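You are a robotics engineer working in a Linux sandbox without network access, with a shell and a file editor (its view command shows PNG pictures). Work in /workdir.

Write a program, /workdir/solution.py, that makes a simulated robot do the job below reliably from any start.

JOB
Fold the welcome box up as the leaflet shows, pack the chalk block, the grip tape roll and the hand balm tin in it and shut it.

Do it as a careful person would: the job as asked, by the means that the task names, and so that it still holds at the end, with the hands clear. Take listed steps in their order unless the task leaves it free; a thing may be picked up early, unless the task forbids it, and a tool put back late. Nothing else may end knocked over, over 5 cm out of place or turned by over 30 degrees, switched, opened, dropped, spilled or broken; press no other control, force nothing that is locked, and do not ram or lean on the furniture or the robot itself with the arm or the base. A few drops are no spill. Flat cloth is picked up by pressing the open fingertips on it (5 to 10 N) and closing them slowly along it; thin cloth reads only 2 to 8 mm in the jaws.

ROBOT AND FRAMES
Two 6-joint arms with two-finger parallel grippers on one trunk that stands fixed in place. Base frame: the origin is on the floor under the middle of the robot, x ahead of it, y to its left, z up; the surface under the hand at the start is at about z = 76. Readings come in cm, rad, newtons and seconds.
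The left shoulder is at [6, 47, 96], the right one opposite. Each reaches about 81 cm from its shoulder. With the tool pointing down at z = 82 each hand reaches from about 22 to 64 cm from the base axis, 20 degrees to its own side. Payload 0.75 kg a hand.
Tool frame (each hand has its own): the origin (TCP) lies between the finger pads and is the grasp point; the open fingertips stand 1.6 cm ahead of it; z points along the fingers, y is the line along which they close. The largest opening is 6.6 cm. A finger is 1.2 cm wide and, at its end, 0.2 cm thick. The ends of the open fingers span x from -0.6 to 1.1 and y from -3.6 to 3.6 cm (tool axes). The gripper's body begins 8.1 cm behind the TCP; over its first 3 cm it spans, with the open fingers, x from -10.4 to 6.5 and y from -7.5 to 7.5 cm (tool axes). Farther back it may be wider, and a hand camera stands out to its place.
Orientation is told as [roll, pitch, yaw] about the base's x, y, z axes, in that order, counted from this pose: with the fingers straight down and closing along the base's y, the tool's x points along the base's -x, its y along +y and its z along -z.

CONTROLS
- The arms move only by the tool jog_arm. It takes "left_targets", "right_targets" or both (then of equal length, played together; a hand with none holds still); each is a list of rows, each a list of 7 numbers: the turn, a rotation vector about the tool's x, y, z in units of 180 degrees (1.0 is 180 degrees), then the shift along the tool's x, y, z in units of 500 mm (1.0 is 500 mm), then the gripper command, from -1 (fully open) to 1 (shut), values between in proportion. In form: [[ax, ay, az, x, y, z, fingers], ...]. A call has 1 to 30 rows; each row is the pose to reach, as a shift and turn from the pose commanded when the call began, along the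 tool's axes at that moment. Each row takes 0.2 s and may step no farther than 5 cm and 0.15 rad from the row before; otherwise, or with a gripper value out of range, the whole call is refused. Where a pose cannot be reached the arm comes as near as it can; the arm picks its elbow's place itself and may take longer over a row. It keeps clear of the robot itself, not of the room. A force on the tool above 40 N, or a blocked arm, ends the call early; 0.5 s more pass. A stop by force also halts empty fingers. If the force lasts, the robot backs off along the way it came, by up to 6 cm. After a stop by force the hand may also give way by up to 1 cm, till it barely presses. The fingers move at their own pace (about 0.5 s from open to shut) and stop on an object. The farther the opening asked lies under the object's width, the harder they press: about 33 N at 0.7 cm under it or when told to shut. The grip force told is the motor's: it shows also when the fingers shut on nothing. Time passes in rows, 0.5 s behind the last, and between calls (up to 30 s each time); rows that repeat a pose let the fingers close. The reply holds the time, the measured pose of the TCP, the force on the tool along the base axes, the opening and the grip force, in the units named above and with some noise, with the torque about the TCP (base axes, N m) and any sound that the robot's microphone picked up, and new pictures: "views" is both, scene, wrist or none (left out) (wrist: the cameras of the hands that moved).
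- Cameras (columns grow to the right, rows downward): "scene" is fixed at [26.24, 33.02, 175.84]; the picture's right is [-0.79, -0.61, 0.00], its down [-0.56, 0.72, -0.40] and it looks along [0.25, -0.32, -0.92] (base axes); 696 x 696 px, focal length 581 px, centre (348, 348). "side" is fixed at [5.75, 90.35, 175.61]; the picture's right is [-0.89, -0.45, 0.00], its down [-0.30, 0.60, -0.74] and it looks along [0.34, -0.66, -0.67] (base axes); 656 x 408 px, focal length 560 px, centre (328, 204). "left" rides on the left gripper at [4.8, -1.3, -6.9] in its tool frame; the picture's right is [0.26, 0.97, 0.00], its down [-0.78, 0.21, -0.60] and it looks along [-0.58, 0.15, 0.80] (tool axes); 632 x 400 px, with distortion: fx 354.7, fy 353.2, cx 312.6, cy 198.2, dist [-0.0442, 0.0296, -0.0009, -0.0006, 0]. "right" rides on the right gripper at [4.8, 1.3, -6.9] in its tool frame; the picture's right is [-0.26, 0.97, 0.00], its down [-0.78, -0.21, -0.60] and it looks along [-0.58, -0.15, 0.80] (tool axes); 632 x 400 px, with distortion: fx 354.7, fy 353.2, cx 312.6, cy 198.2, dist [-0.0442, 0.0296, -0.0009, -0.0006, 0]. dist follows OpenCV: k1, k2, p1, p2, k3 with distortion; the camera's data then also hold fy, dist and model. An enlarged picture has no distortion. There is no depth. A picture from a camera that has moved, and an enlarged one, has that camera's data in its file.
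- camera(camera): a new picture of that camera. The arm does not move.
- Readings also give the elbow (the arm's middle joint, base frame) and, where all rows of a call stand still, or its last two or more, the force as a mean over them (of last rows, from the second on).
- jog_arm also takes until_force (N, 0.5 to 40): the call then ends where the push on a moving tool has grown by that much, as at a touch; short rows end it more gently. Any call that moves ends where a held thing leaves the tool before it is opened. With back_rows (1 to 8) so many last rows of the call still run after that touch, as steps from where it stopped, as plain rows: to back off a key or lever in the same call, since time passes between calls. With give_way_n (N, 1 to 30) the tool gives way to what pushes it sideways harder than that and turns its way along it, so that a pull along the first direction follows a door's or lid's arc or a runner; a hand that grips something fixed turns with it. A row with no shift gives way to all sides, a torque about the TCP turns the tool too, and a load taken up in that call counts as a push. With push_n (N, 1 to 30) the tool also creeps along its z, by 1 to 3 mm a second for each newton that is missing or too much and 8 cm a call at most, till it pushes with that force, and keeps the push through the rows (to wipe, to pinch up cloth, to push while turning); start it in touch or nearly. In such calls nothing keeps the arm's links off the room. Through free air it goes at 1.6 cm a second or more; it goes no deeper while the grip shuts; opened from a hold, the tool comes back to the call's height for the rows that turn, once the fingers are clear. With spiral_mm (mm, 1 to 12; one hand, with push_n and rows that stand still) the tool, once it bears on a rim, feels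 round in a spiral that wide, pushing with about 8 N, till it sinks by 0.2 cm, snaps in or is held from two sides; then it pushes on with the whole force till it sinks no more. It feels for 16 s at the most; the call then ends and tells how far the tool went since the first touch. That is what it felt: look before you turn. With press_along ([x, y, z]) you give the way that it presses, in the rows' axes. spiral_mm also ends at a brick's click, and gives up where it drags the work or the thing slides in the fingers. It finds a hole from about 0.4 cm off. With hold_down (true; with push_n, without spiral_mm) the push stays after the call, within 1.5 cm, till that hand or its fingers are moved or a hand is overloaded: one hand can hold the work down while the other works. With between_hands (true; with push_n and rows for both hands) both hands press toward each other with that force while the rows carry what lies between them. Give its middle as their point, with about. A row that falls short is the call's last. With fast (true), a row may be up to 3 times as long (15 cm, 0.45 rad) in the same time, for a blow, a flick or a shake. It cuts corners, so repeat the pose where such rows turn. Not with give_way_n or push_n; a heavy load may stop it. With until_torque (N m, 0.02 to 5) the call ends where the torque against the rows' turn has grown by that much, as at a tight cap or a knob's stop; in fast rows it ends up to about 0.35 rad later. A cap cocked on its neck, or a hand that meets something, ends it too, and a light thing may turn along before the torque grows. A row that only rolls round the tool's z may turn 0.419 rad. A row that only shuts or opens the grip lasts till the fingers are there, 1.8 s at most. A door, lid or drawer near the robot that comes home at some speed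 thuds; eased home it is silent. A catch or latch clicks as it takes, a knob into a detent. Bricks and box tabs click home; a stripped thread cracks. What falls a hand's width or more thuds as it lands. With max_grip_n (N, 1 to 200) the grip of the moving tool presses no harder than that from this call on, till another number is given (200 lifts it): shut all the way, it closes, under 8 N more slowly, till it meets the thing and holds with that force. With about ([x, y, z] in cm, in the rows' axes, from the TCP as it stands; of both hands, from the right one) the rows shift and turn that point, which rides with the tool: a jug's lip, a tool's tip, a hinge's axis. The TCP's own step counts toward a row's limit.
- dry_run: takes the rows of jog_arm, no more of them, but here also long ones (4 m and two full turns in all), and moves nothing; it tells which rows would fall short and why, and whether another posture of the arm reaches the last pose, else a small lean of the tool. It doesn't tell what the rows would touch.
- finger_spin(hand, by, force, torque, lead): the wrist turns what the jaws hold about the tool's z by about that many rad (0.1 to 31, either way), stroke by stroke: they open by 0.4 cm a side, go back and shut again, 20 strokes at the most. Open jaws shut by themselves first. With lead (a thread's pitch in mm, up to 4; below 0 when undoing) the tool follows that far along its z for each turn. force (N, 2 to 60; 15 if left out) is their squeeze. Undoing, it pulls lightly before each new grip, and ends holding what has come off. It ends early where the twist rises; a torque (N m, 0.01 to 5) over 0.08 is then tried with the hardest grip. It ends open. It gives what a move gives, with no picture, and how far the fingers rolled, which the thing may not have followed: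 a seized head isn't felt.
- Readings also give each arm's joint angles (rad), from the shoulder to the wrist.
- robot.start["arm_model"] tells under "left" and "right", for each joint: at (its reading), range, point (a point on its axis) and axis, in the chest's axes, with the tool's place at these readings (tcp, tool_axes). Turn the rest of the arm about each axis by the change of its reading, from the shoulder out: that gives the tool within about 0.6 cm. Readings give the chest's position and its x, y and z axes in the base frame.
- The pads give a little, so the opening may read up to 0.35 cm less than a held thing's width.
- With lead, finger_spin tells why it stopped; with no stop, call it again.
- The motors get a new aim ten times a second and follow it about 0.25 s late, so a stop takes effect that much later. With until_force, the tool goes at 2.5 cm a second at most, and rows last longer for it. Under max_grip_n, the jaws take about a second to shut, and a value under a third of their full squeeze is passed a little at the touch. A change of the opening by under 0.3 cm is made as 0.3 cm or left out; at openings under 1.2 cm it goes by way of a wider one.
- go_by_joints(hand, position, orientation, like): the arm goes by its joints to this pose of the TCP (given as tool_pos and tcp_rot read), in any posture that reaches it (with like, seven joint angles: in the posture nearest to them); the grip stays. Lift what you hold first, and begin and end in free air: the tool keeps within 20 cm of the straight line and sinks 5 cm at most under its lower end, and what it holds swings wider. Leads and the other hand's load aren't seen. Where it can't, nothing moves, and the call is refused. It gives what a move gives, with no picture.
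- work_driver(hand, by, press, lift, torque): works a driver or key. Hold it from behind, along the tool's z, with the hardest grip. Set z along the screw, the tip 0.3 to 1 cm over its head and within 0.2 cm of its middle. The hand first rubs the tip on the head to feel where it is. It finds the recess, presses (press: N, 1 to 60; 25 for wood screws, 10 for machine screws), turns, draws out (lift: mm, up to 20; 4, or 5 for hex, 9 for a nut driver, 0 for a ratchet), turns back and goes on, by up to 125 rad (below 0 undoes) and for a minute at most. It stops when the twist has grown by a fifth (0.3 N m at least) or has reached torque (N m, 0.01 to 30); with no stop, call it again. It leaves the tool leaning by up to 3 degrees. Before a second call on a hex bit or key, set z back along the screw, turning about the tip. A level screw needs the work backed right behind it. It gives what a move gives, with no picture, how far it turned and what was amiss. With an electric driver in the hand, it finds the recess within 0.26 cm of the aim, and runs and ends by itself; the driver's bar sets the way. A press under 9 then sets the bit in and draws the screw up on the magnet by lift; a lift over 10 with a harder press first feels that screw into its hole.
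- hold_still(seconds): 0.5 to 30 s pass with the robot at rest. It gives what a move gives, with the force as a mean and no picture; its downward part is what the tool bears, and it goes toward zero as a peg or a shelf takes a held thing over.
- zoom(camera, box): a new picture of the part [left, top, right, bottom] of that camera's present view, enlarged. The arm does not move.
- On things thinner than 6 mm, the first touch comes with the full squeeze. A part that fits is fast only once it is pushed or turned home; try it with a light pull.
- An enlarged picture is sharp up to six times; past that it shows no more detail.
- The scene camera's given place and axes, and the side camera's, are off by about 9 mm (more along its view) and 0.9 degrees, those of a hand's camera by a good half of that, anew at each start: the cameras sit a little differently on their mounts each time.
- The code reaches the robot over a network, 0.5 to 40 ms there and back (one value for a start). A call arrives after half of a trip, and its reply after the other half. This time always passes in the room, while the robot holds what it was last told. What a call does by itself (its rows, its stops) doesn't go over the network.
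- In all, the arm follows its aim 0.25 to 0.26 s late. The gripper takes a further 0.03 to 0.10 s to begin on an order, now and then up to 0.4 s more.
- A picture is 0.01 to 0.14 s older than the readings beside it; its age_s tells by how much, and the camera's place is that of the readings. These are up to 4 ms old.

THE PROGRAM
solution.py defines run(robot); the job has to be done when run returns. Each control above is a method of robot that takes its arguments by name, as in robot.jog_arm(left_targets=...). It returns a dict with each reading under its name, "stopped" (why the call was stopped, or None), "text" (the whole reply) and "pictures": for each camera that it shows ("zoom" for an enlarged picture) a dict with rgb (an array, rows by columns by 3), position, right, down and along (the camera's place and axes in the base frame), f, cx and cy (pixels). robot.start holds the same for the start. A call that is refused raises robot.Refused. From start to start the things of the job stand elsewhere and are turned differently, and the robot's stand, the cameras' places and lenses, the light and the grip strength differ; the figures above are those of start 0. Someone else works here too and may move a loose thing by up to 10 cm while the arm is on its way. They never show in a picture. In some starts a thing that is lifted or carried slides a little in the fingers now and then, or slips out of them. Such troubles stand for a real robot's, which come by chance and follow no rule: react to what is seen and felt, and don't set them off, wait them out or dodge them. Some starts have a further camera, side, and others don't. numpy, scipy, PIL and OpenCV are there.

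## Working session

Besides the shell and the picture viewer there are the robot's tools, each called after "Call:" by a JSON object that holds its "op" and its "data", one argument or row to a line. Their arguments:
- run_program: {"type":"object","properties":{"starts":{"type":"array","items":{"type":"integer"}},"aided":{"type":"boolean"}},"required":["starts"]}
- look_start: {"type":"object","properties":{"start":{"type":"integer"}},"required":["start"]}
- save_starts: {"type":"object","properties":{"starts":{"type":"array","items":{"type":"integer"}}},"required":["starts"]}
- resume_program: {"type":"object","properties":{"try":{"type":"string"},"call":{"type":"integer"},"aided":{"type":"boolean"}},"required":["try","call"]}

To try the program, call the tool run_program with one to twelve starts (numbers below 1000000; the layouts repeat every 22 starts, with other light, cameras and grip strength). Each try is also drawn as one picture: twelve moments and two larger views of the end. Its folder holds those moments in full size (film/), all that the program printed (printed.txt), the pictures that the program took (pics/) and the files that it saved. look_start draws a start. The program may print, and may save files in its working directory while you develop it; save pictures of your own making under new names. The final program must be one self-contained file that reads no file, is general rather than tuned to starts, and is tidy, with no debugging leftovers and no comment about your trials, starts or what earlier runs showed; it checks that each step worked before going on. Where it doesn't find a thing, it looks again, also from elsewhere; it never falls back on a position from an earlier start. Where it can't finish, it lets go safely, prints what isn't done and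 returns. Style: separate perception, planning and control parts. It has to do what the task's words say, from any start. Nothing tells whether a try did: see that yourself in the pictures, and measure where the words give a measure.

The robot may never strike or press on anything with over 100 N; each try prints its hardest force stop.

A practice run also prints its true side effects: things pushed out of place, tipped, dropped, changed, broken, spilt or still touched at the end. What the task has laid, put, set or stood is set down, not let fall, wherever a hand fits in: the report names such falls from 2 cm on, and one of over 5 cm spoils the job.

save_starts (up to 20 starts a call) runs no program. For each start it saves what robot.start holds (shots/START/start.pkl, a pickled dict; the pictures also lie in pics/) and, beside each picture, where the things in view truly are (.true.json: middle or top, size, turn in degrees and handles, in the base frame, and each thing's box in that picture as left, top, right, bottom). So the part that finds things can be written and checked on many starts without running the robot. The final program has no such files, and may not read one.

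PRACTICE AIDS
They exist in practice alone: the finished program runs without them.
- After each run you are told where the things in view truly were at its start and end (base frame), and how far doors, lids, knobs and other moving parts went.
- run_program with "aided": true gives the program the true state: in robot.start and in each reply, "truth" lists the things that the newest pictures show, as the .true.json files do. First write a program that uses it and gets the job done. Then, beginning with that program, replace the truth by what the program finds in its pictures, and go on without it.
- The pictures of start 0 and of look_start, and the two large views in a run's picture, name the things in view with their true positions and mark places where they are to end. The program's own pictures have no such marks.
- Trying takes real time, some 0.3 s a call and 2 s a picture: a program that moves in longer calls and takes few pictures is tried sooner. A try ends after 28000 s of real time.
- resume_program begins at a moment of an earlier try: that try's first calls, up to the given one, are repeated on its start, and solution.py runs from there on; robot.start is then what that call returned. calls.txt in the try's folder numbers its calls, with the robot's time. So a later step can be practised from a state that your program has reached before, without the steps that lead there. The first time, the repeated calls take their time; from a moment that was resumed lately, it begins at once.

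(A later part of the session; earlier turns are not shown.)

```bash
cd /workdir && cat e_job.py
```

```text
# ----------------------------------------------------------------------------------------------
# Control: looking
# ----------------------------------------------------------------------------------------------

class Lookout:
    """Takes the cameras to where they are needed, and keeps what is known of the box and the goods."""

    VIEWS = {'left': ((0, 10, 0), (-90, 5, 30), (90, 5, -30), (0, -15, 0), (-90, 5, -30), (90, 5, 30), (0, 30, 0)),
             'right': ((0, -15, 0), (-90, 5, 45), (90, 5, -45), (-45, -15, 30), (45, -15, -30), (0, -35, 0))}

    def __init__(self, robot):
        self.robot = robot
        self.left, self.right = Hand(robot, 'left'), Hand(robot, 'right')
        self.tracker = Tracker({'left': self.left.model, 'right': self.right.model}, Box(45, 20, 0))
        self.clutter, self.goods, self.fallen = None, {}, set()

    @property
    def box(self):
        return self.tracker.box

    @property
    def clear_height(self):
        return max(self.box.height + 3, TABLE + 9)

    def view(self, camera, reply=None):
        return self.tracker.view_of(camera, self.robot.camera(camera=camera)['pictures'][camera], reply)

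    def overview(self):
        self.left.park()
        self.right.park()
        return self.view('scene')

    def view_by(self, hand, pose):
        (self.right if hand is self.left else self.left).park()
        hand.travel(pose, self.clear_height, wait=1)
        return self.view(hand.name, hand.reply)

    def survey(self):
        """Finds the flat blank, and what else is on the table."""
        for _ in range(3):
            view = self.overview()
            self.tracker.expect(TableMap(view, view.given).find(self.box, np.arange(-180, 180, 4.0)))
            if self.tracker.observe(view):
                break
        self.clutter = TableMap(view, self.tracker.pose_of(view)).clutter(self.box)

    def calibrate(self, hand, target):
        """Looks at the box from many sides, which shows how far the hand truly is from where it is read."""
        seen = 0
        for twist, lean, roll in self.VIEWS[hand.name]:
            pose = view_from(hand.model, self.box.at(*target), twist, 24, lean, roll, self.box.height + 3)
            seen += bool(pose) and self.tracker.observe(self.view_by(hand, pose))
        if seen < 2:
            raise Trouble('the %s hand does not make out the box' % hand.name)

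    def inspect(self, target, *names, lean=10):
        """Looks at a point of the box, from ever other places, until the box and these creases are made out."""
        hand, seen = self.left, False
        local = (target - self.box.origin) @ self.box.axes
        for twist in (0, -80, 80, None, 0, -40, 40, -120):
            if twist is None:
                seen = seen or self.relocate()
                continue
            pose = view_from(hand.model, self.box.at(*local), twist, 26, lean, lowest=self.box.height + 3)
            if pose and self.tracker.observe(self.view_by(hand, pose)):
                seen = True
                if all(self.tracker.doubt(name) < 2 for name in names):
                    return
        if not seen or any(self.tracker.doubt(name) > 5 for name in names):
            raise Trouble('the box is not made out')

    def approach(self, hand, step, distance):
        """Stops short of a step and looks from there, since an arm's errors are known best in a posture that it looked from."""
        self.tracker.observe(self.view_by(hand, step.withdrawn(distance, OPEN)))

    def relocate(self):
        """Seeks the box all round where it should be; tells whether it is found."""
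        self.tracker.expect(self.box, 7.0, stirred=2.0)
        return self.tracker.observe(self.overview())

    def others(self, name):
        return [good for good in self.goods.values() if good.name != name]

    def sight(self, view, name, near, spread, barred=()):
        """Seeks a good in a picture, but not where another one is, and notes where it is. Unless it stays near where it
        was, it may lie on the board or on the table."""
        finder = GoodsFinder(view, self.tracker.pose_of(view))
        terms = spread, [*barred, *(other.place for other in self.others(name))], name in self.fallen
        good = finder.find(name, near, *terms)
        if good and name in self.goods and (over_box(self.box, good) or norm(good.place - near) > 2.5):
            level = TABLE + (CARD if over_box(self.box, good) else BOARD / 2 * (near[2] > TABLE))
            good = finder.find(name, np.append(near[:2], level), *terms)
        if good:
            self.goods[name] = good
        return good

    def seek(self, *names, doubted=()):
        """Finds goods where they were last, or else anywhere that an arm reaches: from above, then with each hand.
        What the view from above shows at a doubted place is passed over."""
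        overview = self.overview()
        for name in names:
            near = self.goods[name].place if name in self.goods else np.array([42.0, -5.0, TABLE + BOARD])
            spots = ((self.right, *near[:2]), (self.left, *self.box.origin[:2]), (self.right, 36, -8), (self.right, 52, -12),
                     (self.left, 36, 8), (self.left, 52, 12))
            poses = [(hand, view_from(hand.model, np.array([max(x, 36), y, TABLE]), 0, 32, lowest=self.box.height + 3))
                     for hand, x, y in spots]
            if not self.sight(overview, name, near, 28, doubted) and not any(
                    self.sight(self.view_by(hand, pose), name, near, 28) for hand, pose in poses if pose):
                raise Trouble('the %s is not found' % name)


# ----------------------------------------------------------------------------------------------
# Control: the job
# ----------------------------------------------------------------------------------------------

SIDES = 'left side', 'right side'
LOCKED = {'front': 89.5, 'top': 88, 'inner': 92, 'left side': 89.3, 'right side': 89.3, 'left front ear': 90, 'right front ear': 90}


class Job(Lookout):

    def tow(self, name, x, y, yaw):
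        """Takes the box by a side wall, which that also stands up, and slides it to about this place."""
        hand = self.left
        route = [self.box] + slide_route(self.clutter, self.box, self.box.moved(x, y, yaw), hand.model.shoulder)
        setting, held = easiest(hand.model, [towing(route, name, facing) for facing in (1, -1)], lambda plan: plan[1])
        hand.travel(setting[0], self.box.height + 2)
        hand.follow(setting[1:], pace=1.5)
        hand.follow(held[:1], wait=3, max_grip_n=20)
        hand.follow(held[1:], pace=1.5)
        hand.let_go(2.4, 5)
        self.tracker.expect(route[-1], 1.5, stirred=2.0)
        self.inspect(self.box.at(0, 3))

    def drag_nearer(self):
        hand, box = self.left, self.box
        nearer = box.origin + 8 * unit((hand.model.shoulder - box.origin) * [1, 1, 0])
        route = [box] + slide_route(self.clutter, box, box.moved(*nearer[:2], box.yaw), hand.model.shoulder)
        setting, along = dragging(route, hand.model.shoulder)
        hand.travel(setting[0], box.height + 5)
        hand.follow(setting[1:] + along, wait=1)
        hand.let_go(OPEN, 4)
        self.tracker.expect(route[-1], 3.0, stirred=1.0)
        self.inspect(self.box.at(0, 3))

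    def keep_at(self, x, y, yaw, slack):
        """Tows the box to this place unless it is within so many cm of it."""
        for _ in range(2):
            if norm(self.box.origin[:2] - (x, y)) + abs(wrap(self.box.yaw - yaw)) / 4 <= slack:
                return
            self.tow(max(SIDES, key=lambda name: min(self.box.angles[name], 65)), x, y, yaw)
            slack += 4

    def stroke(self, setting, stroke, pinching=False, dwell=0):
        """Sets a tip down, bends a flap, and comes back as far as the flap springs back; tells whether nothing stopped it."""
        hand, steps = self.left, list(stroke.values())
        hand.travel(setting[0], self.box.height + 2)
        if pinching:
            whole = (hand.follow(setting[1:], pace=0.4, wait=1) and hand.grip(0, wait=5, max_grip_n=8)
                     and hand.follow([step.using(0) for step in steps]))
        else:
            whole = (hand.follow(setting[1:2], pace=1.5) and hand.follow(setting[2:] + steps[:1], pace=0.5, wait=2, max_grip_n=8)
                     and hand.follow([step for angle, step in stroke.items() if angle < 100] or steps[:1], pace=0.5)
                     and hand.follow([step for angle, step in stroke.items() if angle >= 100] or steps[-1:], pace=0.5, wait=1,
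                                     max_grip_n=20))
        self.note('bent to %.0f' % max(stroke))
        if whole and (hand.gap > 4 or not pinching):
            if dwell:
                self.robot.hold_still(seconds=dwell)
            back = [step.using(force=step.force / 3) for angle, step in stroke.items() if angle > 0.55 * max(stroke) - 12]
            hand.follow(back[::-2])
        hand.let_go(min(hand.gap + 0.8, OPEN))
        return whole

    def fold_flap(self, name, least, top, dwell=8, place=None):
        """Bends a flap as far as the top angle, again and again, until it rests at the least angle or more. After a stop
        the inner tip presses less. The outer tip is raised if that is not enough or if the blank slid, and lowered if it
        missed the edge."""
        model, stops, dip = self.left.model, 0, 0.0
        for _ in range(10):
            if self.box.angles[name] >= least:
                return
            if place:
                self.keep_at(*place)
            rest = self.box.angles[name]
            jaws = easiest_stance(model, self.box, [name], rest < 8)
            firm = max(firmness(jaws, model.shoulder, rest < 8) - 3 * stops, LIGHTEST)
            if rest < 8:
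                overhang = max(4.75 * cosd(self.box.angles['top']), 0) if name == 'front' else 0.0
                whole = self.stroke(*pinch(jaws, SHAPES[name], max(rest, 0), overhang, firm, dip), pinching=True)
            else:
                whole = self.stroke(*sweep(jaws, SHAPES[name], rest, top, firm), dwell=dwell)
            self.tracker.expect(self.box, 1.0, [((name,), 0, 110)] + [(('top',), 55, 105)] * (name == 'front'), 1.0)
            self.inspect(jaws.pivot - 3 * jaws.out, name)
            if not whole:
                stops, dip = stops + 1, dip - 0.5 * (firm == LIGHTEST)
            elif (jaws.pivot - self.box.crease(name)[0]) @ jaws.out > 0.5:
                dip -= 0.7
            elif self.box.angles[name] < rest + 3:
                dip += 0.9
        if self.box.angles[name] < least - 4:
            raise Trouble('the %s does not stay up' % name)

    def fold_ear(self, name, least, top, dwell=0):
        for _ in range(4):
            if self.box.angles[name] >= least:
                return
            plans = [ear_sweep(self.box, name, facing, self.box.angles[name], top) for facing in (1, -1)]
            self.stroke(*easiest(self.left.model, plans), dwell=dwell)
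            self.tracker.expect(self.box, 1.0, [((name,), 0, 110)], 2.0)
            self.inspect(self.box.crease(name)[0], name)
        if self.box.angles[name] < least - 4:
            raise Trouble('the %s does not stay in' % name)

    def find_blank(self):
        self.survey()
        self.tracker.lock({'inner': 0})
        self.calibrate(self.left, (0, 3))

    def fold_sides(self):
        """One side is raised where the blank lies; it is the handle by which the blank comes to a free place."""
        model = self.left.model
        if max(self.box.angles[name] for name in SIDES) < 45:
            for _ in range(2):
                if max(ease(model, sweeping(jaws)) for jaws in stances(self.box, SIDES)) < 0.18:
                    self.drag_nearer()
            self.fold_flap(easiest_stance(model, self.box, SIDES).name, 45, 146)
        self.keep_at(42, 30, 0, 3)
        for name in SIDES:
            self.fold_flap(name, 80, 146, place=(41, 30, 0, 8))

    def fold_ears(self):
        for name in ('left front ear', 'left back ear', 'right front ear', 'right back ear'):
            self.keep_at(41, 30, 0, 8)
            self.fold_ear(name, 65, 145)

    def fold_front(self):
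        """The crease below the wall's top is bent while the card still lies flat, where the table backs it."""
        if self.box.angles['front'] < 8:
            self.fold_flap('top', 76, 172, place=(40, 34, 0, 10))
        self.fold_flap('front', 42, 92, place=(40, 37, 0, 11))

    def roll_over(self):
        for name in SIDES:
            self.tow(name, 40, 22, 5)
        self.calibrate(self.right, (0, 0))
        for _ in range(3):
            if not self.left.clicks and self.press_inner_wall():
                for along in (4.5, -4.5, 4.5, -4.5):
                    if self.left.clicks < 2:
                        self.seat_tabs(Jaws(self.box, 'front', 1, 0, along), True)
            if self.left.clicks:
                self.tracker.lock(LOCKED)
                self.tracker.expect(self.box, 1.0, stirred=2.0)
                return self.inspect(self.box.at(0, 0))
            self.tracker.lock({})
            self.tracker.expect(self.box, 1.5, [(('front',), 35, 92), (('top',), 60, 100), (('inner',), 0, 105)], 3.0)
            self.inspect(self.box.at(0, -5), 'front')
            self.keep_at(40, 22, 5, 2.5)
        raise Trouble('the tabs do not click home')

    def press_inner_wall(self):
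        """The left hand holds the front wall up, the right presses the inner wall over the ears, the left takes it home.
        Tells whether the inner wall came down."""
        left, right, box = self.left, self.right, self.box
        jaws = Jaws(box, 'front', 1, 20, -2.3)
        (setting, holding), (around, squeeze) = holding_up(jaws, box.angles['front']), squeezing(box, jaws)
        pressing = easiest(right.model, [pressing_over(box, tilt, lean) for tilt in range(10, 50, 5) for lean in (25, 32)])
        left.park()
        right.travel(pressing[0].withdrawn(9, 0), TABLE + 18)
        left.travel(setting[0], box.height + 2)
        left.follow(setting[1:2], pace=1.5)
        left.follow(setting[2:] + holding[:1], pace=0.5, wait=2, max_grip_n=8)
        left.follow(holding, pace=0.5, wait=1); self.note('held')
        right.follow(pressing, pace=0.3, wait=1); self.note('pressing')
        left.let_go(OPEN, 5)
        left.travel(around[0], TABLE + 7)
        self.note('above')
        left.follow(around[1:2], pace=0.4, wait=1, max_grip_n=200); self.note('wide')
        left.follow(around[2:] + squeeze[:2], pace=0.3, wait=1); self.note('on it')
        right.follow([pressing[-1].withdrawn(12)], pace=1.5)
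        for step in squeeze[2:]:
            if left.lag[2] > 0.9:
                left.let_go(left.gap + 1)
                return False
            left.follow([step], pace=0.3, wait=1)
        self.note('down')
        return self.seat_tabs(jaws)

    def seat_tabs(self, jaws, anew=False):
        """Squeezes the double wall at its foot and rocks it, so that the tabs drop into their slots as it is let go.
        Tells whether the jaws closed on both walls."""
        hand = self.left
        if anew:
            around = jaws.middle(-0.3, 0.3, 90, 3.5)
            hand.travel(around.withdrawn(6), TABLE + 7)
            hand.follow([around])
        hand.grip(0, wait=6, max_grip_n=200)
        for rocks in range(5):
            if rocks >= 2 and hand.gap < 0.9:
                break
            for roll in (6, 0):
                hand.follow([jaws.middle(0.2 - hand.gap / 2, 0.25 + hand.gap / 2 * sind(roll), 90 - roll, 0)], pace=0.3, wait=2)
        self.note('squeezed %.2f' % hand.gap)
        closed = 0.6 < hand.gap < 1.3
        hand.grip(hand.gap + 0.8)
        hand.let_go(hand.gap + 1.4)
        return closed

    def fold_lid_flaps(self):
        self.fold_flap('right wing', 86, 150, place=(42, 26, -3, 4))
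        self.fold_flap('left wing', 86, 150, place=(45, 26, -8, 4))
        self.fold_flap('flap', 50, 112, 0, (44, 25, -5, 6))

    def pin_down(self):
        """The right hand presses on the front wall, and begins again if it slips off. Returns the step above the wall."""
        hand = self.right
        tilt = easiest(hand.model, range(35, 60, 5), lambda tilt: pinning(self.box, tilt), 0.2)
        for inward in (0, 0.4, 0.7, -0.4):
            self.approach(hand, pinning(self.box, tilt)[0], 8)
            above, on, pressing = pinning(self.box, tilt, inward)
            hand.follow([above], pace=1.5)
            if hand.follow([on], pace=0.25, wait=1) and hand.follow([pressing], wait=3) and hand.lag[2] > -0.7:
                return above
            hand.let_go(on.opening, 8)
            self.tracker.expect(self.box, 0.7)
        raise Trouble('the right hand slips off the front wall')

    def raise_back(self):
        """The right hand holds the box down while the left lifts the lid by its flap."""
        left, right = self.left, self.right
        for _ in range(2):
            for name in ('left back ear', 'right back ear'):
                if self.box.angles['back'] < 15 and self.box.angles[name] < 82:
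                    self.keep_at(43, 26, -5, 5)
                    self.fold_ear(name, 83, 150, 8)
            self.keep_at(41, 20, -12, 2)
            above, box = self.pin_down(), self.box
            setting, lift, crease = easiest(left.model, [lifting(box, facing, lean) for lean in (25, 15) for facing in (-1, 1)])
            left.travel(setting[0], box.height + 4)
            left.follow(setting[1:])
            left.follow(lift[:1], wait=4, max_grip_n=20)
            if left.follow(lift, wait=1):
                self.note('raised')
                self.robot.hold_still(seconds=8)
                left.follow(crease[:9], wait=5); self.note('creased')
                left.follow(crease[9:], wait=1)
            left.let_go(3.0)
            right.follow([above, above.withdrawn(9)], pace=1.5)
            self.tracker.expect(box.bent({'back': 46, 'lid': 25, 'flap': 47}), 0.7, [(('back',), 0, 70), (('lid',), 0, 60)], 2.0)
            self.inspect(box.at(0, 5, 4), 'back', 'lid')
            if self.box.angles['back'] > 35 and self.box.closure > 60:
                return
        if self.box.angles['back'] < 18 or self.box.closure < 50:
            raise Trouble('the back wall does not stay up')

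    def topple(self, hand, good):
        """Lays a good flat that stands on its rim, with its top up if the arm can do that."""
        ways = (0, -20, 42), (180, 42, -20), (180, -20, 42), (0, 42, -20)
        setting, turning = easiest(hand.model, [toppling(good, good.yaw + twist, *tilts) for twist, *tilts in ways], enough=0.1)
        hand.travel(setting[0], self.clear_height)
        if hand.follow(setting[1:], wait=1) and hand.grip(0, wait=6, max_grip_n=15):
            hand.follow(turning, wait=1)
        self.note('toppled', hand.name)
        hand.let_go(OPEN, 7)

    def carry(self, hand, name, tilts, place, facing, height):
        """Looks at a good from close by, takes it and sets it down at a place; one that stands on its rim is only laid flat.
        Tells whether it was set down."""
        was = self.goods[name]
        way = easiest(hand.model, grasps(hand.model, was, self.others(name), self.box, tilts),
                      lambda way: carrying(was.place, place, facing, height, *way), 0.15)
        good = self.sight(self.view_by(hand, carrying(was.place, place, facing, height, *way)[0]), name, was.place, 12)
        if good is None or norm(good.place - was.place) > 2.5:
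            return False
        if good.on_rim:
            self.topple(hand, good)
            return False
        turned, opening = wrap(4 * (good.yaw - was.yaw)) / 4 * (name == CHALK), way[2]
        _, held, above, laid = carrying(good.place, place, facing, height, way[0] + turned, *way[1:])
        hand.follow([held.withdrawn(5, opening), held.using(opening)], wait=1)
        width = 4.0 if name == CHALK else 4.5
        if hand.lag[2] < 0.8 and hand.grip(0, wait=6, max_grip_n=15) and hand.gap > width - 0.4:
            self.note('taken', hand.name)
            self.goods[name] = Good(name, *(good.place + place) / 2)
            if hand.travel(above, above.tip[2]) and hand.gap > 2.0 and hand.follow([laid], pace=0.8, wait=1):
                hand.settle(laid)
                self.note('laid', hand.name)
                self.goods[name], opening = Good(name, *place, facing + 90 * (hand.gap > 4.4)), hand.gap + 1.0
                hand.grip(opening)
                hand.let_go(opening, 7)
                return True
        self.fallen.add(name)
        hand.let_go(opening, 7)
        return False

    def pack(self, name):
        """The left hand packs a good; what lies beyond its reach the right hand brings nearer first."""
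        left, right = self.left, self.right
        for _ in range(8):
            good, others = self.goods[name], self.others(name)
            if packed(self.box, good):
                return
            if max(ease(left.model, [gripping(good.place, *way[:2]).withdrawn(back) for back in (0, 8)])
                   for way in grasps(left.model, good, others, self.box, (10, 25))) < 0.12:
                spot = handover_place(self.clutter, self.box, others + [good], (left.model.shoulder, right.model.shoulder))
                if self.carry(right, name, (10, 20, 30, 40), spot, atan2d(*(spot - left.model.shoulder)[1::-1]) + 90, 4.6):
                    continue
            else:
                slot = slot_for(self.box, name, [other for other in others if over_box(self.box, other)])
                if self.carry(left, name, (10, 18, 25), slot, self.box.yaw, 5.6):
                    self.tracker.expect(self.box, 0.5, stirred=1.0)
                    self.inspect(self.box.at(0, 1))
                    if self.sight(self.view('left', left.reply), name, slot, 9):
                        continue
            self.seek(name, doubted=[good.place] * (self.goods[name] is good))
        raise Trouble('the %s is not in the box' % name)

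    def pack_all(self):
        self.seek(TIN, ROLL, CHALK)
        for name in (CHALK, ROLL, TIN):
            self.pack(name)

    def shut(self):
        """A lid that has sprung up is seen from above; one that stands ajar shows best from low down, against the table."""
        swung = [(('back',), 42, 87), (('lid',), 20, 95), (('flap',), 25, 85)]
        for lever in (2.0, 1.6, 2.3, 1.8):
            if self.box.closure < 110:
                self.keep_at(41, 20, -12, 6)
            box = self.box
            self.lower_lid(lever)
            self.tracker.expect(box.bent({'back': 50, 'lid': 45, 'flap': 70}), 0.8, swung, 2.0)
            self.tracker.observe(self.overview())
            for lean in (-20, 10):
                self.tracker.expect(self.box, 0.5, swung)
                self.inspect(box.at(0, 0, 4), 'lid', lean=lean)
                if self.box.closure > 177:
                    return
        raise Trouble('the lid does not stay shut')

    def lower_lid(self, lever):
        """The left hand brings the lid down against the right, which then tucks the flap in and presses the lid home."""
        left, right = self.left, self.right
        tilt = easiest(right.model, (40, 45, 50, 55), lambda tilt: steps_in(tucking(lowered(self.box, 0 * UP), tilt, lever)), 0.2)
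        self.approach(right, touching(self.box, tilt, -6.0, 6.0), 7)
        box = self.box
        setting, stroke = easiest(left.model, [cupping(box, facing, lean) for lean in (0, 15, -15, 30, -30) for facing in (-1, 1)])
        stop = [touching(box, tilt, y, 3.2) for y in (-8.5, -7.35)]
        left.travel(setting[0], box.height + 3)
        right.follow(stop, wait=1)
        left.follow(setting[1:], pace=1.5)
        left.follow(stroke[:3], pace=0.6, wait=1); self.note('lid 62')
        lag = left.lag
        tuck, guide, press = tucking(lowered(box, lag), tilt, lever)
        away = stop[0].shifted(-2.5 * box.axes[:, 1])
        right.follow([stop[0], away, away.shifted((tuck[0].tip - away.tip) * UP), tuck[0]], pace=1.5)
        right.follow(tuck[1:], pace=0.4, wait=1); self.note('flap in', 'right')
        for guiding, lowering in zip(guide, stroke[3:]):
            left.follow([lowering], pace=0.4, wait=1)
            right.follow([guiding], pace=0.4, wait=1); self.note('lowered', 'right')
        right.settle(guide[-1], 0.8); self.note('settled', 'right')
        tucked = (right.actual.tip[2] < guide[-1].tip[2] + 0.7 and left.follow(stroke[-2:-1], pace=0.4, wait=2)
                  and left.lag[2] < lag[2] + 1.0)
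        self.note('deeper', 'right')
        if not tucked:
            left.follow(stroke[2:3], pace=0.6)
        right.follow([guide[-1].shifted(-1.2 * box.axes[:, 1]), guide[-1].withdrawn(4)], pace=0.6)
        if tucked:
            left.follow(stroke[-1:], pace=0.4, wait=2); self.note('off', 'right')
            right.follow(press, pace=0.6, wait=1)
            right.settle(press[-1]); self.note('pressed', 'right')
            self.robot.hold_still(seconds=8)
        else:
            right.follow(stop[:1])
            left.follow(stroke[2::-1])
        left.let_go(OPEN, 12)
        right.follow([right.meant.shifted(3 * UP), press[0].withdrawn(8)])

    def recover(self):
        """Lets go of everything and finds out afresh how the box lies."""
        for hand in (self.left, self.right):
            if not hand.parked and hand.aim:
                hand.let_go(min(hand.gap + 1.5, OPEN))
        self.tracker.expect(self.box, 1.5, stirred=4.0)
        self.inspect(self.box.at(0, 0))

    def attempt(self, stage):
        """Does a stage of the job, beginning it again after trouble; returns what kept it from being done, if anything."""
        trouble = None
        for _ in range(3):
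            try:
                if trouble and self.clutter is not None:
                    self.recover()
                return stage()
            except (Trouble, self.robot.Refused) as new:
                trouble = new
                self.note('TROUBLE %s' % new)
        return trouble

    def withdraw(self):
        for hand in (self.left, self.right):
            with contextlib.suppress(Trouble, self.robot.Refused):
                if not hand.parked and hand.aim and hand.squeeze > 3:
                    hand.let_go(OPEN)
                hand.park()

    def note(self, what, camera='left'):
        pass


def run(robot):
    job = Job(robot)
    stages = [('finding the blank', job.find_blank), ('folding up the sides', job.fold_sides),
              ('folding in the ears', job.fold_ears), ('folding up the front wall', job.fold_front),
              ('rolling the inner wall over', job.roll_over), ("creasing the lid's wings and flap", job.fold_lid_flaps),
              ('folding up the back wall', job.raise_back), ('packing the goods', job.pack_all), ('shutting the box', job.shut)]
    while stages:
        trouble = job.attempt(stages[0][1])
        if trouble:
            print('Stopped, as %s. Not done: %s.' % (trouble, '; '.join(what for what, _ in stages)))
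            break
        stages.pop(0)
    job.withdraw()
```

```bash
cd /workdir && cat c_plan.py
```

```text
# ----------------------------------------------------------------------------------------------
# Planning
# ----------------------------------------------------------------------------------------------

class Step:
    """A pose of the fingertips, with the opening asked for and the force that they are to push with."""

    def __init__(self, tip, axes, opening=None, force=(0.0, 0.0, 0.0)):
        self.tip, self.axes, self.opening, self.force = np.array(tip, float), axes, opening, np.array(force, float)

    def shifted(self, shift, opening=None):
        return Step(self.tip + shift, self.axes, self.opening if opening is None else opening)

    def withdrawn(self, distance, opening=None):
        return self.shifted(-distance * self.axes[:, 2], opening)

    def using(self, opening=None, force=None):
        return Step(self.tip, self.axes, self.opening if opening is None else opening,
                    self.force if force is None else force)


def ease(model, steps):
    """How far the arm stays from its limits (rad) along the steps; below 0 where it can't follow them."""
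    least, q = np.inf, None
    for step in steps:
        q = model.joints(step.tip, step.axes, q)
        least = min(least, model.margin(q))
        if least < 0:
            break
    return least


def steps_in(plan):
    if isinstance(plan, Step):
        return [plan]
    return [step for part in (plan.values() if isinstance(plan, dict) else plan) for step in steps_in(part)]


def easiest(model, choices, steps_of=steps_in, enough=0.3):
    """The first of the choices whose steps leave the arm enough room, or else the one that leaves the most."""
    merits = [min(ease(model, steps_of(choice)), enough) for choice in choices]
    if max(merits, default=-1) < 0:
        raise Trouble('the %s arm cannot reach' % model.hand)
    return choices[int(np.argmax(merits))]


def view_from(model, target, twist, distance, lean=0.0, roll=0.0, lowest=TABLE + 9):
    """A pose from which the hand's camera sees the target past its fingers; twist 0 looks away from the shoulder."""
    outward = unit((target - model.shoulder) * [1, 1, 0])
    axes = about(UP, atan2d(outward[1], outward[0]) + twist) @ about([1, 0, 0], roll) @ about([0, 1, 0], lean) @ DOWN
    sight = axes @ model.mount[1] @ unit([0.0, -0.15, 1.0])
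    tip = target - distance * sight + axes @ (TIP - model.mount[0])
    if tip[0] < 26:
        return None
    tip = np.maximum(tip, [30, -np.inf, max(lowest, TABLE + 9)])
    for _ in range(40):
        if ease(model, [Step(tip, axes)]) > 0.1:
            return Step(tip, axes, OPEN)
        tip = tip - unit((tip - model.shoulder) * [1, 1, 0])
    return None


def slide_route(clutter, box, goal, shoulder):
    """Places of the box on a way to about the goal, on which it keeps off the clutter as well as it can."""
    def apart(point):
        return np.square(TableMap.PLACES - point[:2]).sum(2)

    yaws = box.yaw + wrap(goal.yaw - box.yaw) * np.clip(np.linspace(-0.2, 1.1, 16), 0, 1)
    costs, too_far = [1e4 * apart(box.origin)], 20 * np.maximum(np.sqrt(apart(shoulder)) - 53, 0) ** 2
    for yaw in yaws:
        shape = cv2.blur(TableMap.stamp(box.moved(0, 0, yaw)).astype('f4'), (7, 7))
        reached = costs[-1]
        for axis in (0, 1):
            reached = np.min([np.roll(reached, step, axis) + 0.5 * step ** 2 for step in range(-8, 9)], 0)
        costs.append(reached + too_far + 0.5 * cv2.filter2D(clutter, -1, shape, borderType=cv2.BORDER_REPLICATE))
    route, pull = [goal], 40.0
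    for cost, yaw in zip(costs[::-1], yaws[::-1]):
        cell = np.unravel_index((cost + pull * apart(route[-1].origin)).argmin(), cost.shape)
        route.append(box.moved(*TableMap.PLACES[cell], yaw))
        pull = 0.5 / TableMap.CELL ** 2
    return route[:0:-1]


class Jaws:
    """Poses of jaws that close across a crease; the hand faces either way along it and may lean that way."""

    def __init__(self, box, name, facing, lean=0.0, along=0.0):
        pivot, self.axis, self.out = box.crease(name)
        self.pivot, self.rise = pivot + along * self.axis, np.cross(self.axis, self.out)
        self.name, self.facing, self.lean = name, facing, lean

    def towards(self, angle):
        """The way that the flap points when it is bent by this angle."""
        return self.out * cosd(angle) + self.rise * sind(angle)

    def middle(self, out, up, angle, opening, force=(0, 0, 0)):
        """The jaws, parallel to a flap at this angle, with the middle between the tips here."""
        tip = self.pivot + out * self.out + up * self.rise + 0.57 * abs(sind(self.lean)) * self.towards(angle)
        axes = axes_from(-self.towards(angle), self.facing * self.axis) @ about([0, 1, 0], self.lean)
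        return Step(tip, axes, opening, force)

    def inner(self, out, up, angle, gap, opening=None, force=(0, 0, 0)):
        """The same with the inner fingertip here and the outer one a gap away."""
        step = self.middle(out, up, angle, gap if opening is None else opening, force)
        step.tip += gap / 2 * self.towards(angle - 90)
        return step


LEVEL = 90 - atan2d(CARD, OPEN)
STEEPEST = 43.0
LIGHTEST, LIGHT, FIRM, HARD = 8.0, 11.0, 15.0, 22.0


class Flap:
    """A flap seen along its crease."""

    def __init__(self, name, width):
        self.name, self.width = name, width

    def point(self, angle, radius=None, outside=0.0):
        """How far out from the crease and up a point of the flap is: its edge, unless a radius is given."""
        along = heading(angle)[:2]
        return (self.width if radius is None else radius) * along + outside * np.array([along[1], -along[0]])


SHAPES = {name: Flap(name, width) for name, width in (
    ('left side', 4.31), ('right side', 4.31), ('left wing', 3.51), ('right wing', 3.51), ('flap', 3.46), ('top', 4.75),
    ('front', 4.46), ('lid', 13.33))}


def firmness(jaws, shoulder, pinching):
    """How hard the inner tip presses (N): less where the arm stretches out in the stroke, since its friction then
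    adds to the force at which the robot stops, and more for a pinch in which the arm draws in."""
    drawing_in = jaws.out @ unit((jaws.pivot - shoulder) * [1, 1, 0])
    return float(np.interp(drawing_in, (-0.5, 0.5, 0.9), (LIGHT, FIRM, HARD if pinching else FIRM)))


def pinch(jaws, flap, start, overhang=0.0, firm=FIRM, dip=0.0):
    """The jaws squeeze a flat flap between its edge and the card behind the crease, and roll over the inner tip;
    the outer tip may dip by some degrees. Returns the steps down to the card, and those of the stroke by the flap's angle."""
    out, deep = flap.point(start)
    behind, low, level = OPEN - 0.15 - out - overhang, CARD / 2, LEVEL - dip
    push, inner, stroke = -firm * (UP + 0.25 * jaws.out), -behind - 0.45, {}
    for angle in np.arange(start, 58, 3.0):
        out, up = flap.point(angle) + (behind, 0)
        gap = math.sqrt(out ** 2 + up ** 2 - deep ** 2)
        roll = atan2d(up, out) - atan2d(deep, gap)
        stroke[angle] = jaws.inner(inner - 0.01 * (angle - start), low + 0.2 * sind(roll), level + 0.3 + roll, gap, force=push)
    return [jaws.inner(inner + 0.8, low + 1.5, level - 1.5, OPEN), jaws.inner(inner + 0.7, low + 0.2, level - 1.5, OPEN),
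            jaws.inner(inner, low + 0.17, level - 1.5, OPEN), jaws.inner(inner, low, level - 0.5, OPEN, force=push / 2),
            jaws.inner(inner, low, level, OPEN, force=push)], stroke


def sweep(jaws, flap, start, top, firm=FIRM):
    """The inner tip stays on the card behind the crease while the outer finger bends a raised flap on.
    Returns the steps down to the card, and the steps of the stroke by the flap's angle."""
    def face(angle, radius=None):
        return flap.point(angle, radius, CARD / 2) - (0, CARD / 2)

    def rolled(angle, deep):
        """The roll at which the outer tip reaches so far past the flap's edge."""
        out, up = face(angle) + (anchor, 0)
        on_edge = atan2d(up, out) - math.degrees(math.asin(min(deep / math.hypot(out, up), 1)))
        if on_edge + 90 < angle or math.hypot(out, up) < deep:
            return atan2d(up - deep * sind(angle), out - deep * cosd(angle))
        return on_edge

    out, up = face(start)
    deep, stroke = min(0.62 * flap.width, up), {}
    anchor = min(math.sqrt((OPEN - 0.45) ** 2 + deep ** 2 - up ** 2) - out, flap.width + 0.3)
    for angle in np.linspace(start, min(top, 146), math.ceil((min(top, 146) - start) / 4) + 1):
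        out, up = face(angle) + (anchor, 0)
        rolling = rolled(angle, deep)
        roll = min(max(rolling, min(angle - 68, rolled(angle, 0.42 * flap.width))), STEEPEST)
        gap = room = out * cosd(roll) + up * sind(roll)
        if roll + 90 < angle:
            gap = (out * sind(angle) - up * cosd(angle)) / sind(angle - roll)
        if gap < 1.3 or room < 0.25 or (rolling > STEEPEST and angle - roll < 62):
            break
        wedged = np.clip((70 - angle + roll) / 30, 0, 1)
        press = firm * (0.8 + 0.2 * wedged)
        stroke[angle] = jaws.inner(-anchor, CARD / 2 + 0.2 * sind(roll), 90 + roll, gap, gap - 0.5 * wedged, -press * UP)
        if len(stroke) == 1:
            down = jaws.inner(-anchor, CARD / 2, 90 + roll, OPEN, force=-press * UP)
        reached, outer = angle, gap * heading(roll)[:2] - (anchor, 0)
    if 137 < reached < top - 2:
        radius = min((outer - face(reached, 0)) @ heading(reached)[:2], flap.width - 0.8)
        for angle in np.linspace(reached, top, math.ceil((top - reached) / 3) + 1)[1:]:
            share = min((angle - reached) / 15, 1)
            inner = np.array([-anchor - share * (flap.width + 1.2 - anchor), 0.1 + 0.6 * share])
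            across = face(angle, radius) - inner
            stroke[angle] = jaws.inner(inner[0], inner[1] + CARD / 2, 90 + atan2d(across[1], across[0]), norm(across),
                                       force=-min(20 / radius, firm) * UP)
    return [down.withdrawn(5.5), down.shifted(0.3 * UP), down], stroke


def stances(box, names, leans=(0, -12, 12, -24, 24)):
    return [Jaws(box, name, facing, lean) for lean in leans for name in names for facing in (1, -1)]


def sweeping(jaws):
    return sweep(jaws, SHAPES[jaws.name], 26, 138)[1].values()


def easiest_stance(model, box, names, pinching=False):
    """The jaws for one of these flaps. For a pinch they lean little, or the outer tip would meet the edge with a corner only."""
    if pinching:
        return easiest(model, stances(box, names, (0, 8, -8, 12, -12)),
                       lambda jaws: pinch(jaws, SHAPES[jaws.name], 0)[1].values(), 0.12)
    return easiest(model, stances(box, names), sweeping)


def holding_up(jaws, start):
    """The inner tip stays on the base, leaning back out of the inner wall's way, while the outer finger stands the
    front wall up. Returns the steps down to the card, and those of the stroke."""
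    def corner(angle):
        return SHAPES['front'].point(angle, None, CARD / 2) - (0, CARD / 2)

    anchor, steps = OPEN - 0.3 - corner(start)[0], []
    for angle, roll in np.linspace((start, 0), (86, 40), 12):
        gap = (corner(angle) + (anchor, 0)) @ heading(roll)[:2]
        steps.append(jaws.inner(-anchor, CARD / 2 + 0.2 * sind(roll), 90 + roll, gap, gap - 0.3 * (roll < 20), -LIGHT * UP))
    down = jaws.inner(-anchor, CARD / 2 + 0.1, 92, OPEN)
    return [down.shifted(5.5 * UP), down.shifted(0.3 * UP), down.using(force=-LIGHT * UP)], steps


def from_the_front(box, tilt, lean):
    """The right hand's axes when it points into the box over the front wall, closing along that wall."""
    return box.axes @ about([1, 0, 0], tilt) @ about([0, 1, 0], -lean) @ about(UP, 90) @ DOWN


def prodding(point, push, axes, force=0.0):
    """The shut fingertips touch a point of a surface, with whichever corner leads in the way of the push."""
    return Step(point - push * (np.abs(push @ axes)[:2] @ (0.58, 0.2)), axes, 0, force * push)


def rolled_wall(box, angle, front=90):
    """The box with its front wall upright and the inner wall turned so far over."""
    return box.bent({'front': front, 'top': min(angle, 90), 'inner': max(angle - 90, 0)})


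def pressing_over(box, tilt, lean):
    """Shut fingertips press the inner wall down near its edge: level, which lets the ears slip back under it, and
    on over them."""
    axes, steps = from_the_front(box, tilt, lean), []
    for angle, force in ((62, 0), (80, 1), (94, 1.5), (84, 0), (94, 1.5), (84, 0), (94, 1.5), (107, 4)):
        wall = rolled_wall(box, angle, 85)
        steps.append(prodding(wall.on('inner', -5.0, -15.75, 0), wall.placing('inner')[0][:, 2], axes, force))
    return steps


def squeezing(box, jaws):
    """The inner fingertip takes the inner wall on down while the outer finger closes in on the front wall.
    Returns the steps down to the wall, and those of the stroke."""
    steps = []
    for angle, place, clear, force in ((110, 15.35, 0.5, 0), (118, 15.35, 0.3, 2), (127, 15.35, 0.2, 3), (136, 15.35, 0.15, 3),
                                       (145, 15.5, 0.1, 3), (147, 16.2, 0.1, 3)):
        tip = rolled_wall(box, angle, 88).on('inner', 0, -place, 0) - jaws.pivot
        steps.append(jaws.inner(tip @ jaws.out, tip[2], 90, 0.25 + clear - tip @ jaws.out, force=-force * UP))
    steps.append(jaws.inner(tip @ jaws.out, 0.25, 90, steps[-1].opening))
    wide = steps[0].shifted(0.65 * jaws.out, steps[0].opening + 1.3)
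    return [wide.shifted(4 * UP), wide.shifted(0.2 * UP), steps[0].shifted(0.2 * UP)], steps


def dragging(route, shoulder):
    """Shut fingertips press on the base and draw the blank along the route. Returns the steps down, and those along."""
    axes = about(UP, atan2d(*(route[0].origin - shoulder)[1::-1])) @ about([0, 1, 0], -20) @ DOWN
    along = [prodding(box.at(0, 0, CARD), -UP, axes, LIGHT) for box in route]
    return [along[0].shifted(3 * UP), along[0].shifted(0.3 * UP)], along


def towing(route, name, facing):
    """The jaws shut on an upright wall and take the box along the route."""
    held = [Jaws(box, name, facing).middle(0, 1.2, 90, 0) for box in route]
    out = SHAPES[name].point(route[0].angles[name])[0]
    around = Jaws(route[0], name, facing).middle(out / 2, 1.4, 90, min(out + 2.4, 5.4))
    return [around.shifted(5 * UP), around], held


def ear_sweep(box, name, facing, start, top):
    """One tip stays on the base beside the side wall while the other finger carries an ear round towards it.
    Returns the steps down to the card, and the steps of the stroke by the ear's angle."""
    pivot, axis, out = box.crease(name)
    hinge = pivot + 1.9 * axis * np.sign(axis[2])
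    inward = unit(np.cross(axis, out) * [1, 1, 0])
    anchor, lean, half_width = np.array([-4.2, 2.1]), 6.0, 1.2

    def pose(finger, force):
        way = unit(finger - anchor)
        across, gap = way[0] * out + way[1] * inward, norm(finger - anchor) + 4.1 * sind(lean)
        closing = across * cosd(lean) + UP * sind(lean)
        tip = (hinge + anchor[0] * out + anchor[1] * inward) * [1, 1, 0] + (TABLE + CARD) * UP + gap / 2 * closing
        return Step(tip, axes_from(across * sind(lean) - UP * cosd(lean), facing * np.cross(UP, across)), gap, force)

    def finger_at(angle, clear):
        along, normal = np.array([cosd(angle), sind(angle)]), np.array([sind(angle), -cosd(angle)])
        for radius in np.arange(3.4, 0.5, -0.05):
            finger = radius * along
            for _ in range(3):
                finger = radius * along + (CARD / 2 + clear + half_width * abs(unit(finger - anchor) @ along)) * normal
            if norm(finger - anchor) < OPEN - 0.45:
                break
        return finger

    down = pose(finger_at(start, 0.6), (0, 0, 0))
    stroke = {angle: pose(finger_at(angle, 0), -LIGHT * UP) for angle in np.linspace(start, top, math.ceil((top - start) / 5) + 1)}
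    stroke = {angle: step for angle, step in stroke.items() if step.opening > 1.3}
    return [down.withdrawn(5.5), down.shifted(0.3 * UP), down.using(force=-LIGHT * UP)], stroke


def pinning(box, tilt, inward=0.0):
    """Both fingertips press on the top of the front wall, one further in than the other, so that one at least is on it.
    Returns the steps above the wall, on it, and pressing."""
    axes = about(UP, -20) @ from_the_front(box, tilt, 0)
    on = Step(box.at(4.5, -6.85 + inward, 4.4) - 0.58 * axes[:, 0], axes, 1.7)
    return [on.shifted(0.7 * UP), on, on.using(force=-12 * UP)]


def lifting(box, facing, lean):
    """The jaws shut on the tuck flap and carry it up and forward: the back wall stands up, then the lid's crease is
    bent. Returns the steps to the flap, those up to the upright wall, and those on to where it is let go."""
    def holding(back, lid, opening=0):
        angle = box.angles['flap'] - 0.14 * max(back + lid - box.closure, 0)
        jaws = Jaws(box.bent({'back': back, 'lid': lid}), 'flap', facing, facing * lean, -4.0)
        return jaws.middle(*SHAPES['flap'].point(angle, 1.0), angle, opening)

    def path(*corners):
        return [holding(*angles) for a, b in zip(corners, corners[1:]) for angles in np.linspace(a, b, 9)]

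    start = box.angles['back'], box.angles['lid']
    around, upright = holding(*start, 2.2), (108 - max(start[1], 18), max(start[1], 18))
    return [around.withdrawn(5), around], path(start, upright), path(upright, (42, 65), (48, 32))


def cupping(box, facing, lean):
    """One tip wipes the lid over and down while the other comes to stand behind the back wall.
    Returns the steps to the lid, and those of the stroke."""
    jaws, gap, behind = Jaws(box, 'back', facing, facing * lean), 6.2, np.array([0.25, 2.95])

    def face(back, lid, radius):
        return 4.31 * heading(back)[:2] + SHAPES['lid'].point(back + lid, radius, CARD / 2)

    back, lid = box.angles['back'], box.angles['lid']
    near = jaws.inner(*face(back, lid, 4.3) + 0.8 * heading(back + lid - 90)[:2], min(back + lid - 30, 48), gap)
    stroke = [jaws.inner(*face(90, 30, 3.9), 50, gap), jaws.inner(*face(90, 46, 4.4), 52, gap, force=-1.5 * UP)]
    for lid, force in ((62, 2.5), (70, 3.2), (75, 3.5), (79, 3.5), (82, 4.5), (85, 3.5)):
        tip = min((face(90, lid, radius) for radius in np.arange(4, 7, 0.05)), key=lambda at: abs(norm(at - behind) - gap))
        stroke.append(jaws.inner(*tip, atan2d(*((behind - tip) * (1, -1))), gap, force=-force * UP))
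    return [near.withdrawn(5), near], stroke


def lowered(box, lag):
    """The box with its lid as far down as the third step of the cupping holds it, if the fingertips lag by so much,
    unless it stands lower by itself."""
    outer = -box.bent({'back': 90, 'lid': 62}).placing('lid')[0][:, 2]
    return box.bent({'back': 90, 'lid': max(62 - math.degrees(lag @ outer / 5.5), box.closure - 90)})


def touching(box, tilt, y, z, force=0.0, downward=False):
    """Both fingertips, side by side and pointing in over the front wall, push inwards or downwards at this place."""
    axes = from_the_front(box, tilt, 0)
    corner, way = (-0.58, -UP) if downward else (0.58, box.axes[:, 1])
    return Step(box.at(0, y, z) + corner * axes[:, 0], axes, 4.0, force * way)


def tucking(box, tilt, lever):
    """The fingertips push the tuck flap in, about a lever's length from its crease; go down with it behind the front
    wall; and press the lid home. Returns the steps of these three."""
    _, y, z = (box.crease('flap')[0] - box.origin) @ box.axes
    out = y - lever - 0.15
    tuck = [(out, 14, 0), (out, max(z - 1.0, 5.5), 0), (out + 0.5, np.clip(z - 1.7, 5.5, 8.5), 1.5)]
    guide = [(min(deep, y + 0.55), max(min(crease, z) - lever, 5.2), force)
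             for deep, crease, force in ((-4.9, 9.25, 4), (-5.0, 8.4, 3), (-5.15, 7.6, 3), (-5.2, 0, 3))]
    tuck.append(guide.pop(0))
    press = (-4.6, 8.5, 0, True), (-4.6, 6.2, 0, True), (-4.6, 4.6, 1.5, True)
    return [[touching(box, tilt, *point) for point in part] for part in (tuck, guide, press)]


def gripping(place, facing, tilt):
    """The jaws, closing level and tilted to point that way, round a good whose underside is at this place."""
    axes = about(UP, facing) @ about([0, 1, 0], -tilt) @ DOWN
    return Step(place + 0.75 * UP + 0.6 * sind(tilt) * heading(facing), axes, 0)


def carrying(start, place, facing, height, grip_facing, tilt, opening):
    """The steps from which a good is looked at, at which it is taken, to which it is carried, and at which it is laid."""
    held, laid = gripping(start, grip_facing, tilt), gripping(place, facing, tilt)
    return (held.withdrawn(8, opening).shifted(3 * held.axes[:, 0]), held, laid.shifted((TABLE + height - place[2]) * UP),
            laid.using(force=-2 * UP))


def toppling(good, facing, start, end):
    """The jaws take a good that stands on its rim and turn it from one tilt to another, so that it comes to lie flat.
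    Returns the steps to the good, and those of the turn."""
    def holding(tilt, lift):
        axes = gripping(good.place, facing, tilt).axes
        return Step(good.corners.mean(0) + lift * UP + 0.7 * axes[:, 2], axes, 0)

    around = holding(start, 0).using(OPEN)
    return [around.withdrawn(7), around], [holding(start, 0.7), holding(end, 0.7), holding(end, 0)]


def room_at(points, goods, box):
    """How far each point on the table is from the nearest of the goods and from the box's walls."""
    local = np.abs((points - box.origin[:2]) @ box.axes[:2, :2]) - (8.65, 6.9)
    room = np.where(local.max(-1) < 0, -local.max(-1), np.linalg.norm(np.maximum(local, 0), axis=-1)) - 0.4
    for good in goods:
        room = np.minimum(room, np.linalg.norm(points - good.place[:2], axis=-1) - (2.9 if good.name == CHALK else 2.35))
    return room


def grasps(model, good, others, box, tilts):
    """The ways to take a good, each a facing, a tilt and an opening; those that leave the fingers room come first."""
    boxed = over_box(box, good)
    outward, most = (box.yaw, 45) if boxed else (atan2d(*(good.place - model.shoulder)[1::-1]), 135)
    if good.name == CHALK:
        sides = sorted(((wrap(good.yaw + 90 * k - outward), 4.0 + k % 2) for k in range(4)),
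                       key=lambda side: abs(side[0]) + 30 * side[1])
    else:
        sides = [(twist, 4.7) for twist in (0, 30, -30, 60, -60, 90, -90)]
    ways = []
    for facing, width in [(outward + twist, width) for twist, width in sides if abs(twist) <= most]:
        opening = min(width + (1.4 if boxed else 2.5), OPEN)
        fingers = good.place[:2] + np.outer((-1, 1), heading(facing + 90)[:2]) * (opening / 2 + 0.5)
        ways += [(min(room_at(fingers, others, box).min(), 1.0), (facing, tilt, opening)) for tilt in tilts]
    return [way for room, way in ways if room > max(ways)[0] - 0.3]


def over_box(box, good):
    return bool((np.abs((good.place - box.origin) @ box.axes)[:2] < (8.65, 7.16)).all())


def packed(box, good):
    """Whether a good lies flat, and so far inside the box that the lid's wings and flap pass it."""
    return not good.on_rim and bool((np.abs((good.corners - box.at(0, 0.7)) @ box.axes)[:, :2].max(0) < (7.6, 5.6)).all())


def slot_for(box, name, others):
    """The place on the box's floor nearest to the good's own at which it keeps clear of the others."""
    own = {CHALK: (0.0, 2.9), ROLL: (4.6, -1.3), TIN: (-4.6, -1.3)}[name]
    spots = np.array([(x, y) for x in np.linspace(-4.6, 4.6, 47) for y in np.arange(-1.3, 3.2, 0.2) if y < 1.2 or abs(x) < 1.3])
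    places = np.array([box.at(x, y, CARD) for x, y in spots])
    cost = np.linalg.norm(spots - own, axis=1)
    for good in others:
        outline = cv2.convexHull(good.corners[:, :2].astype('f4'))
        cost += [20 * max(3.15 + cv2.pointPolygonTest(outline, place[:2].tolist(), True), 0) ** 2 for place in places]
    return places[cost.argmin()]


def handover_place(clutter, box, taken, shoulders):
    """A bare spot of the table, away from the box and from these goods, that both arms reach."""
    places = TableMap.PLACES
    far = np.max([np.linalg.norm(places - shoulder[:2], axis=2) for shoulder in shoulders], 0)
    behind = (places - box.origin[:2]) @ box.axes[:2, 1] > -7
    cost = (far + 40 * cv2.filter2D(clutter, -1, ring(0, 5)) + 5 * np.maximum(6.5 - room_at(places, taken, box), 0)
            + 5 * np.maximum(33 - places[..., 0], 0) + 50 * behind)
    return np.append(places[np.unravel_index(cost.argmin(), cost.shape)], TABLE)
```

```bash
cd /workdir && sed -n "/STAGE fold_front/,/STAGE roll_over/p" runs/090_start100/log.txt | grep -v " lag " | cut -c1-250 | head -60
```

```text
== STAGE fold_front 175 t416
180 note bent to 58 [37.1, 32.4, 76.2] 13.0 0 inner=36 top=28 rfe=68 lfe=76 rs=66 ls=77 rbe=78 lbe=70
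185 t443 see left ok [154 157] [37.6 32.4 12.3] top=16 ls=78 lfe=77 lbe=71? rs=67 rfe=69 rbe=77 | true [37.0, 32.6] 13.0  lfe=76 ls=77 top=9 rfe=68 inner=11 lbe=70 rs=66 rbe=78
187 t448 see left ok [124 132] [37.5 32.4 12.3] top=17 ls=78 lfe=77 lbe=71? rs=67 rfe=69 rbe=78 | true [37.0, 32.6] 13.0  rfe=68 lfe=76 rs=66 ls=77 top=9 inner=11 rbe=78 lbe=70
193 note bent to 72 [37.0, 32.6, 76.2] 13.0 0 inner=43 top=34 lfe=76 rfe=68 ls=77 rs=66 rbe=78 lbe=70
199 t480 see left ok [151 154] [37.6 32.7 12.2] top=26 ls=77 lfe=76 lbe=71? rs=67 rfe=68 rbe=78 | true [37.0, 33.0] 13.0  lfe=76 ls=77 inner=18 top=13 rfe=68 lbe=70 rs=66 rbe=78
205 note bent to 84 [37.0, 32.9, 76.2] 13.0 0 inner=50 top=41 rfe=68 lfe=76 rs=66 ls=77 rbe=78 lbe=70
211 t509 see left ok [147 156] [37.4 33.1 12. ] top=45 ls=78 lfe=76 lbe=71? rs=67 rfe=68 rbe=78 | true [36.8, 33.4] 13.0  lfe=76 inner=27 ls=77 top=21 rfe=68 lbe=70 rs=66 rbe=78
218 note bent to 172 [36.8, 33.5, 76.2] 13.0 0 inner=130 top=53 rfe=69 lfe=77 rs=67 ls=77 rbe=78 lbe=70
224 t549 see left ok [138 158] [37.8 32.6 11.2] top=98 ls=75 lfe=75 lbe=71? rs=67 rfe=71 rbe=77 | true [37.3, 33.0] 12.0  lfe=76 inner=124 ls=67 top=47 rfe=70 lbe=70 rs=67 rbe=77
229 note bent to 57 [37.2, 33.6, 76.1] 11.0 0 inner=100 front=53 top=71 rfe=124 lfe=125 rs=68 ls=70 rbe=77 lbe=70
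234 t576 see left ok [127 164] [37.7 33.7 11. ] front=7? top=93? ls=72 lfe=77 lbe=71? rs=68 rfe=70 rbe=78 | true [37.2, 34.0] 12.0  lfe=77 inner=80 ls=70 front=12 top=37 lbe=70 rfe=69 rs=69 rbe=77
236 t581 see left ok [ 65 108] [37.7 33.7 11. ] front=9? top=92 ls=71 lfe=77 lbe=71 rs=68 rfe=70 rbe=78 | true [37.2, 34.0] 12.0  rbe=77 rs=69 rfe=69 inner=80 lfe=77 lbe=70 ls=70 front=12 top=37
239 t588 see left ok [174 263] [37.7 33.7 11. ] front=10? top=91 ls=70 lfe=77 lbe=72 rs=69 rfe=70 rbe=78 | true [37.2, 34.0] 12.0  inner=80 lfe=77 top=37 front=12 rfe=69 ls=70 rs=69 lbe=70 rbe=77
241 t593 see left ok [120 162] [37.7 33.7 11. ] front=12 top=90 ls=70 lfe=77 lbe=72 rs=69 rfe=69 rbe=78 | true [37.2, 34.0] 12.0  lfe=77 ls=70 inner=80 lbe=70 front=12 top=37 rfe=69 rs=69 rbe=77
243 t596 see left ok [ 81 135] [37.7 33.7 11. ] front=12 top=89 ls=70 lfe=77 lbe=72 rs=69 rfe=69 rbe=78 | true [37.2, 34.0] 12.0  lfe=77 ls=70 lbe=70 inner=80 rfe=69 rbe=77 front=12 rs=69 top=37
245 t601 see left FAIL [139 276] [37.7 33.7 11. ] front=12 top=89 ls=70 lfe=77 lbe=72 rs=69 rfe=69 rbe=78 | true [37.2, 34.0] 12.0  lfe=77 inner=80 ls=70 top=37 front=12 rfe=69 lbe=70 rs=69 rbe=77
248 t609 see left ok [ 82 129] [37.7 33.7 11. ] front=12 top=90 ls=70 lfe=77 lbe=72 rs=69 rfe=70 rbe=78 | true [37.2, 34.0] 12.0  rfe=69 rs=69 rbe=77 inner=80 lfe=77 front=12 top=37 ls=70 lbe=70
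255 note bent to 69 [37.2, 34.0, 76.1] 12.0 0 front=78 inner=58 top=36 rfe=110 lfe=108 rs=72 ls=73 rbe=77 lbe=70
261 t642 see left ok [159 210] [37.7 33.8 11.2] front=32? top=108? ls=71 lfe=78 lbe=72 rs=72 rfe=70 rbe=78 | true [37.2, 34.2] 12.0  inner=64 lfe=77 ls=73 top=35 front=44 lbe=70 rfe=70 rs=73 rbe=77
263 t647 see left ok [128 163] [37.6 33.7 11.2] front=35 top=104 ls=71 lfe=78 lbe=71 rs=71 rfe=70 rbe=77 | true [37.2, 34.2] 12.0  inner=64 rbe=77 top=35 rs=73 rfe=70 lfe=77 lbe=70 ls=73 front=44
266 t655 see left ok [167 225] [37.7 33.8 11.2] front=43 top=95 ls=74 lfe=78 lbe=69 rs=72 rfe=70 rbe=77 | true [37.2, 34.2] 12.0  inner=64 top=35 lfe=77 front=44 rfe=70 ls=73 rs=73 lbe=70 rbe=77
== STAGE roll_over 266 t655
```

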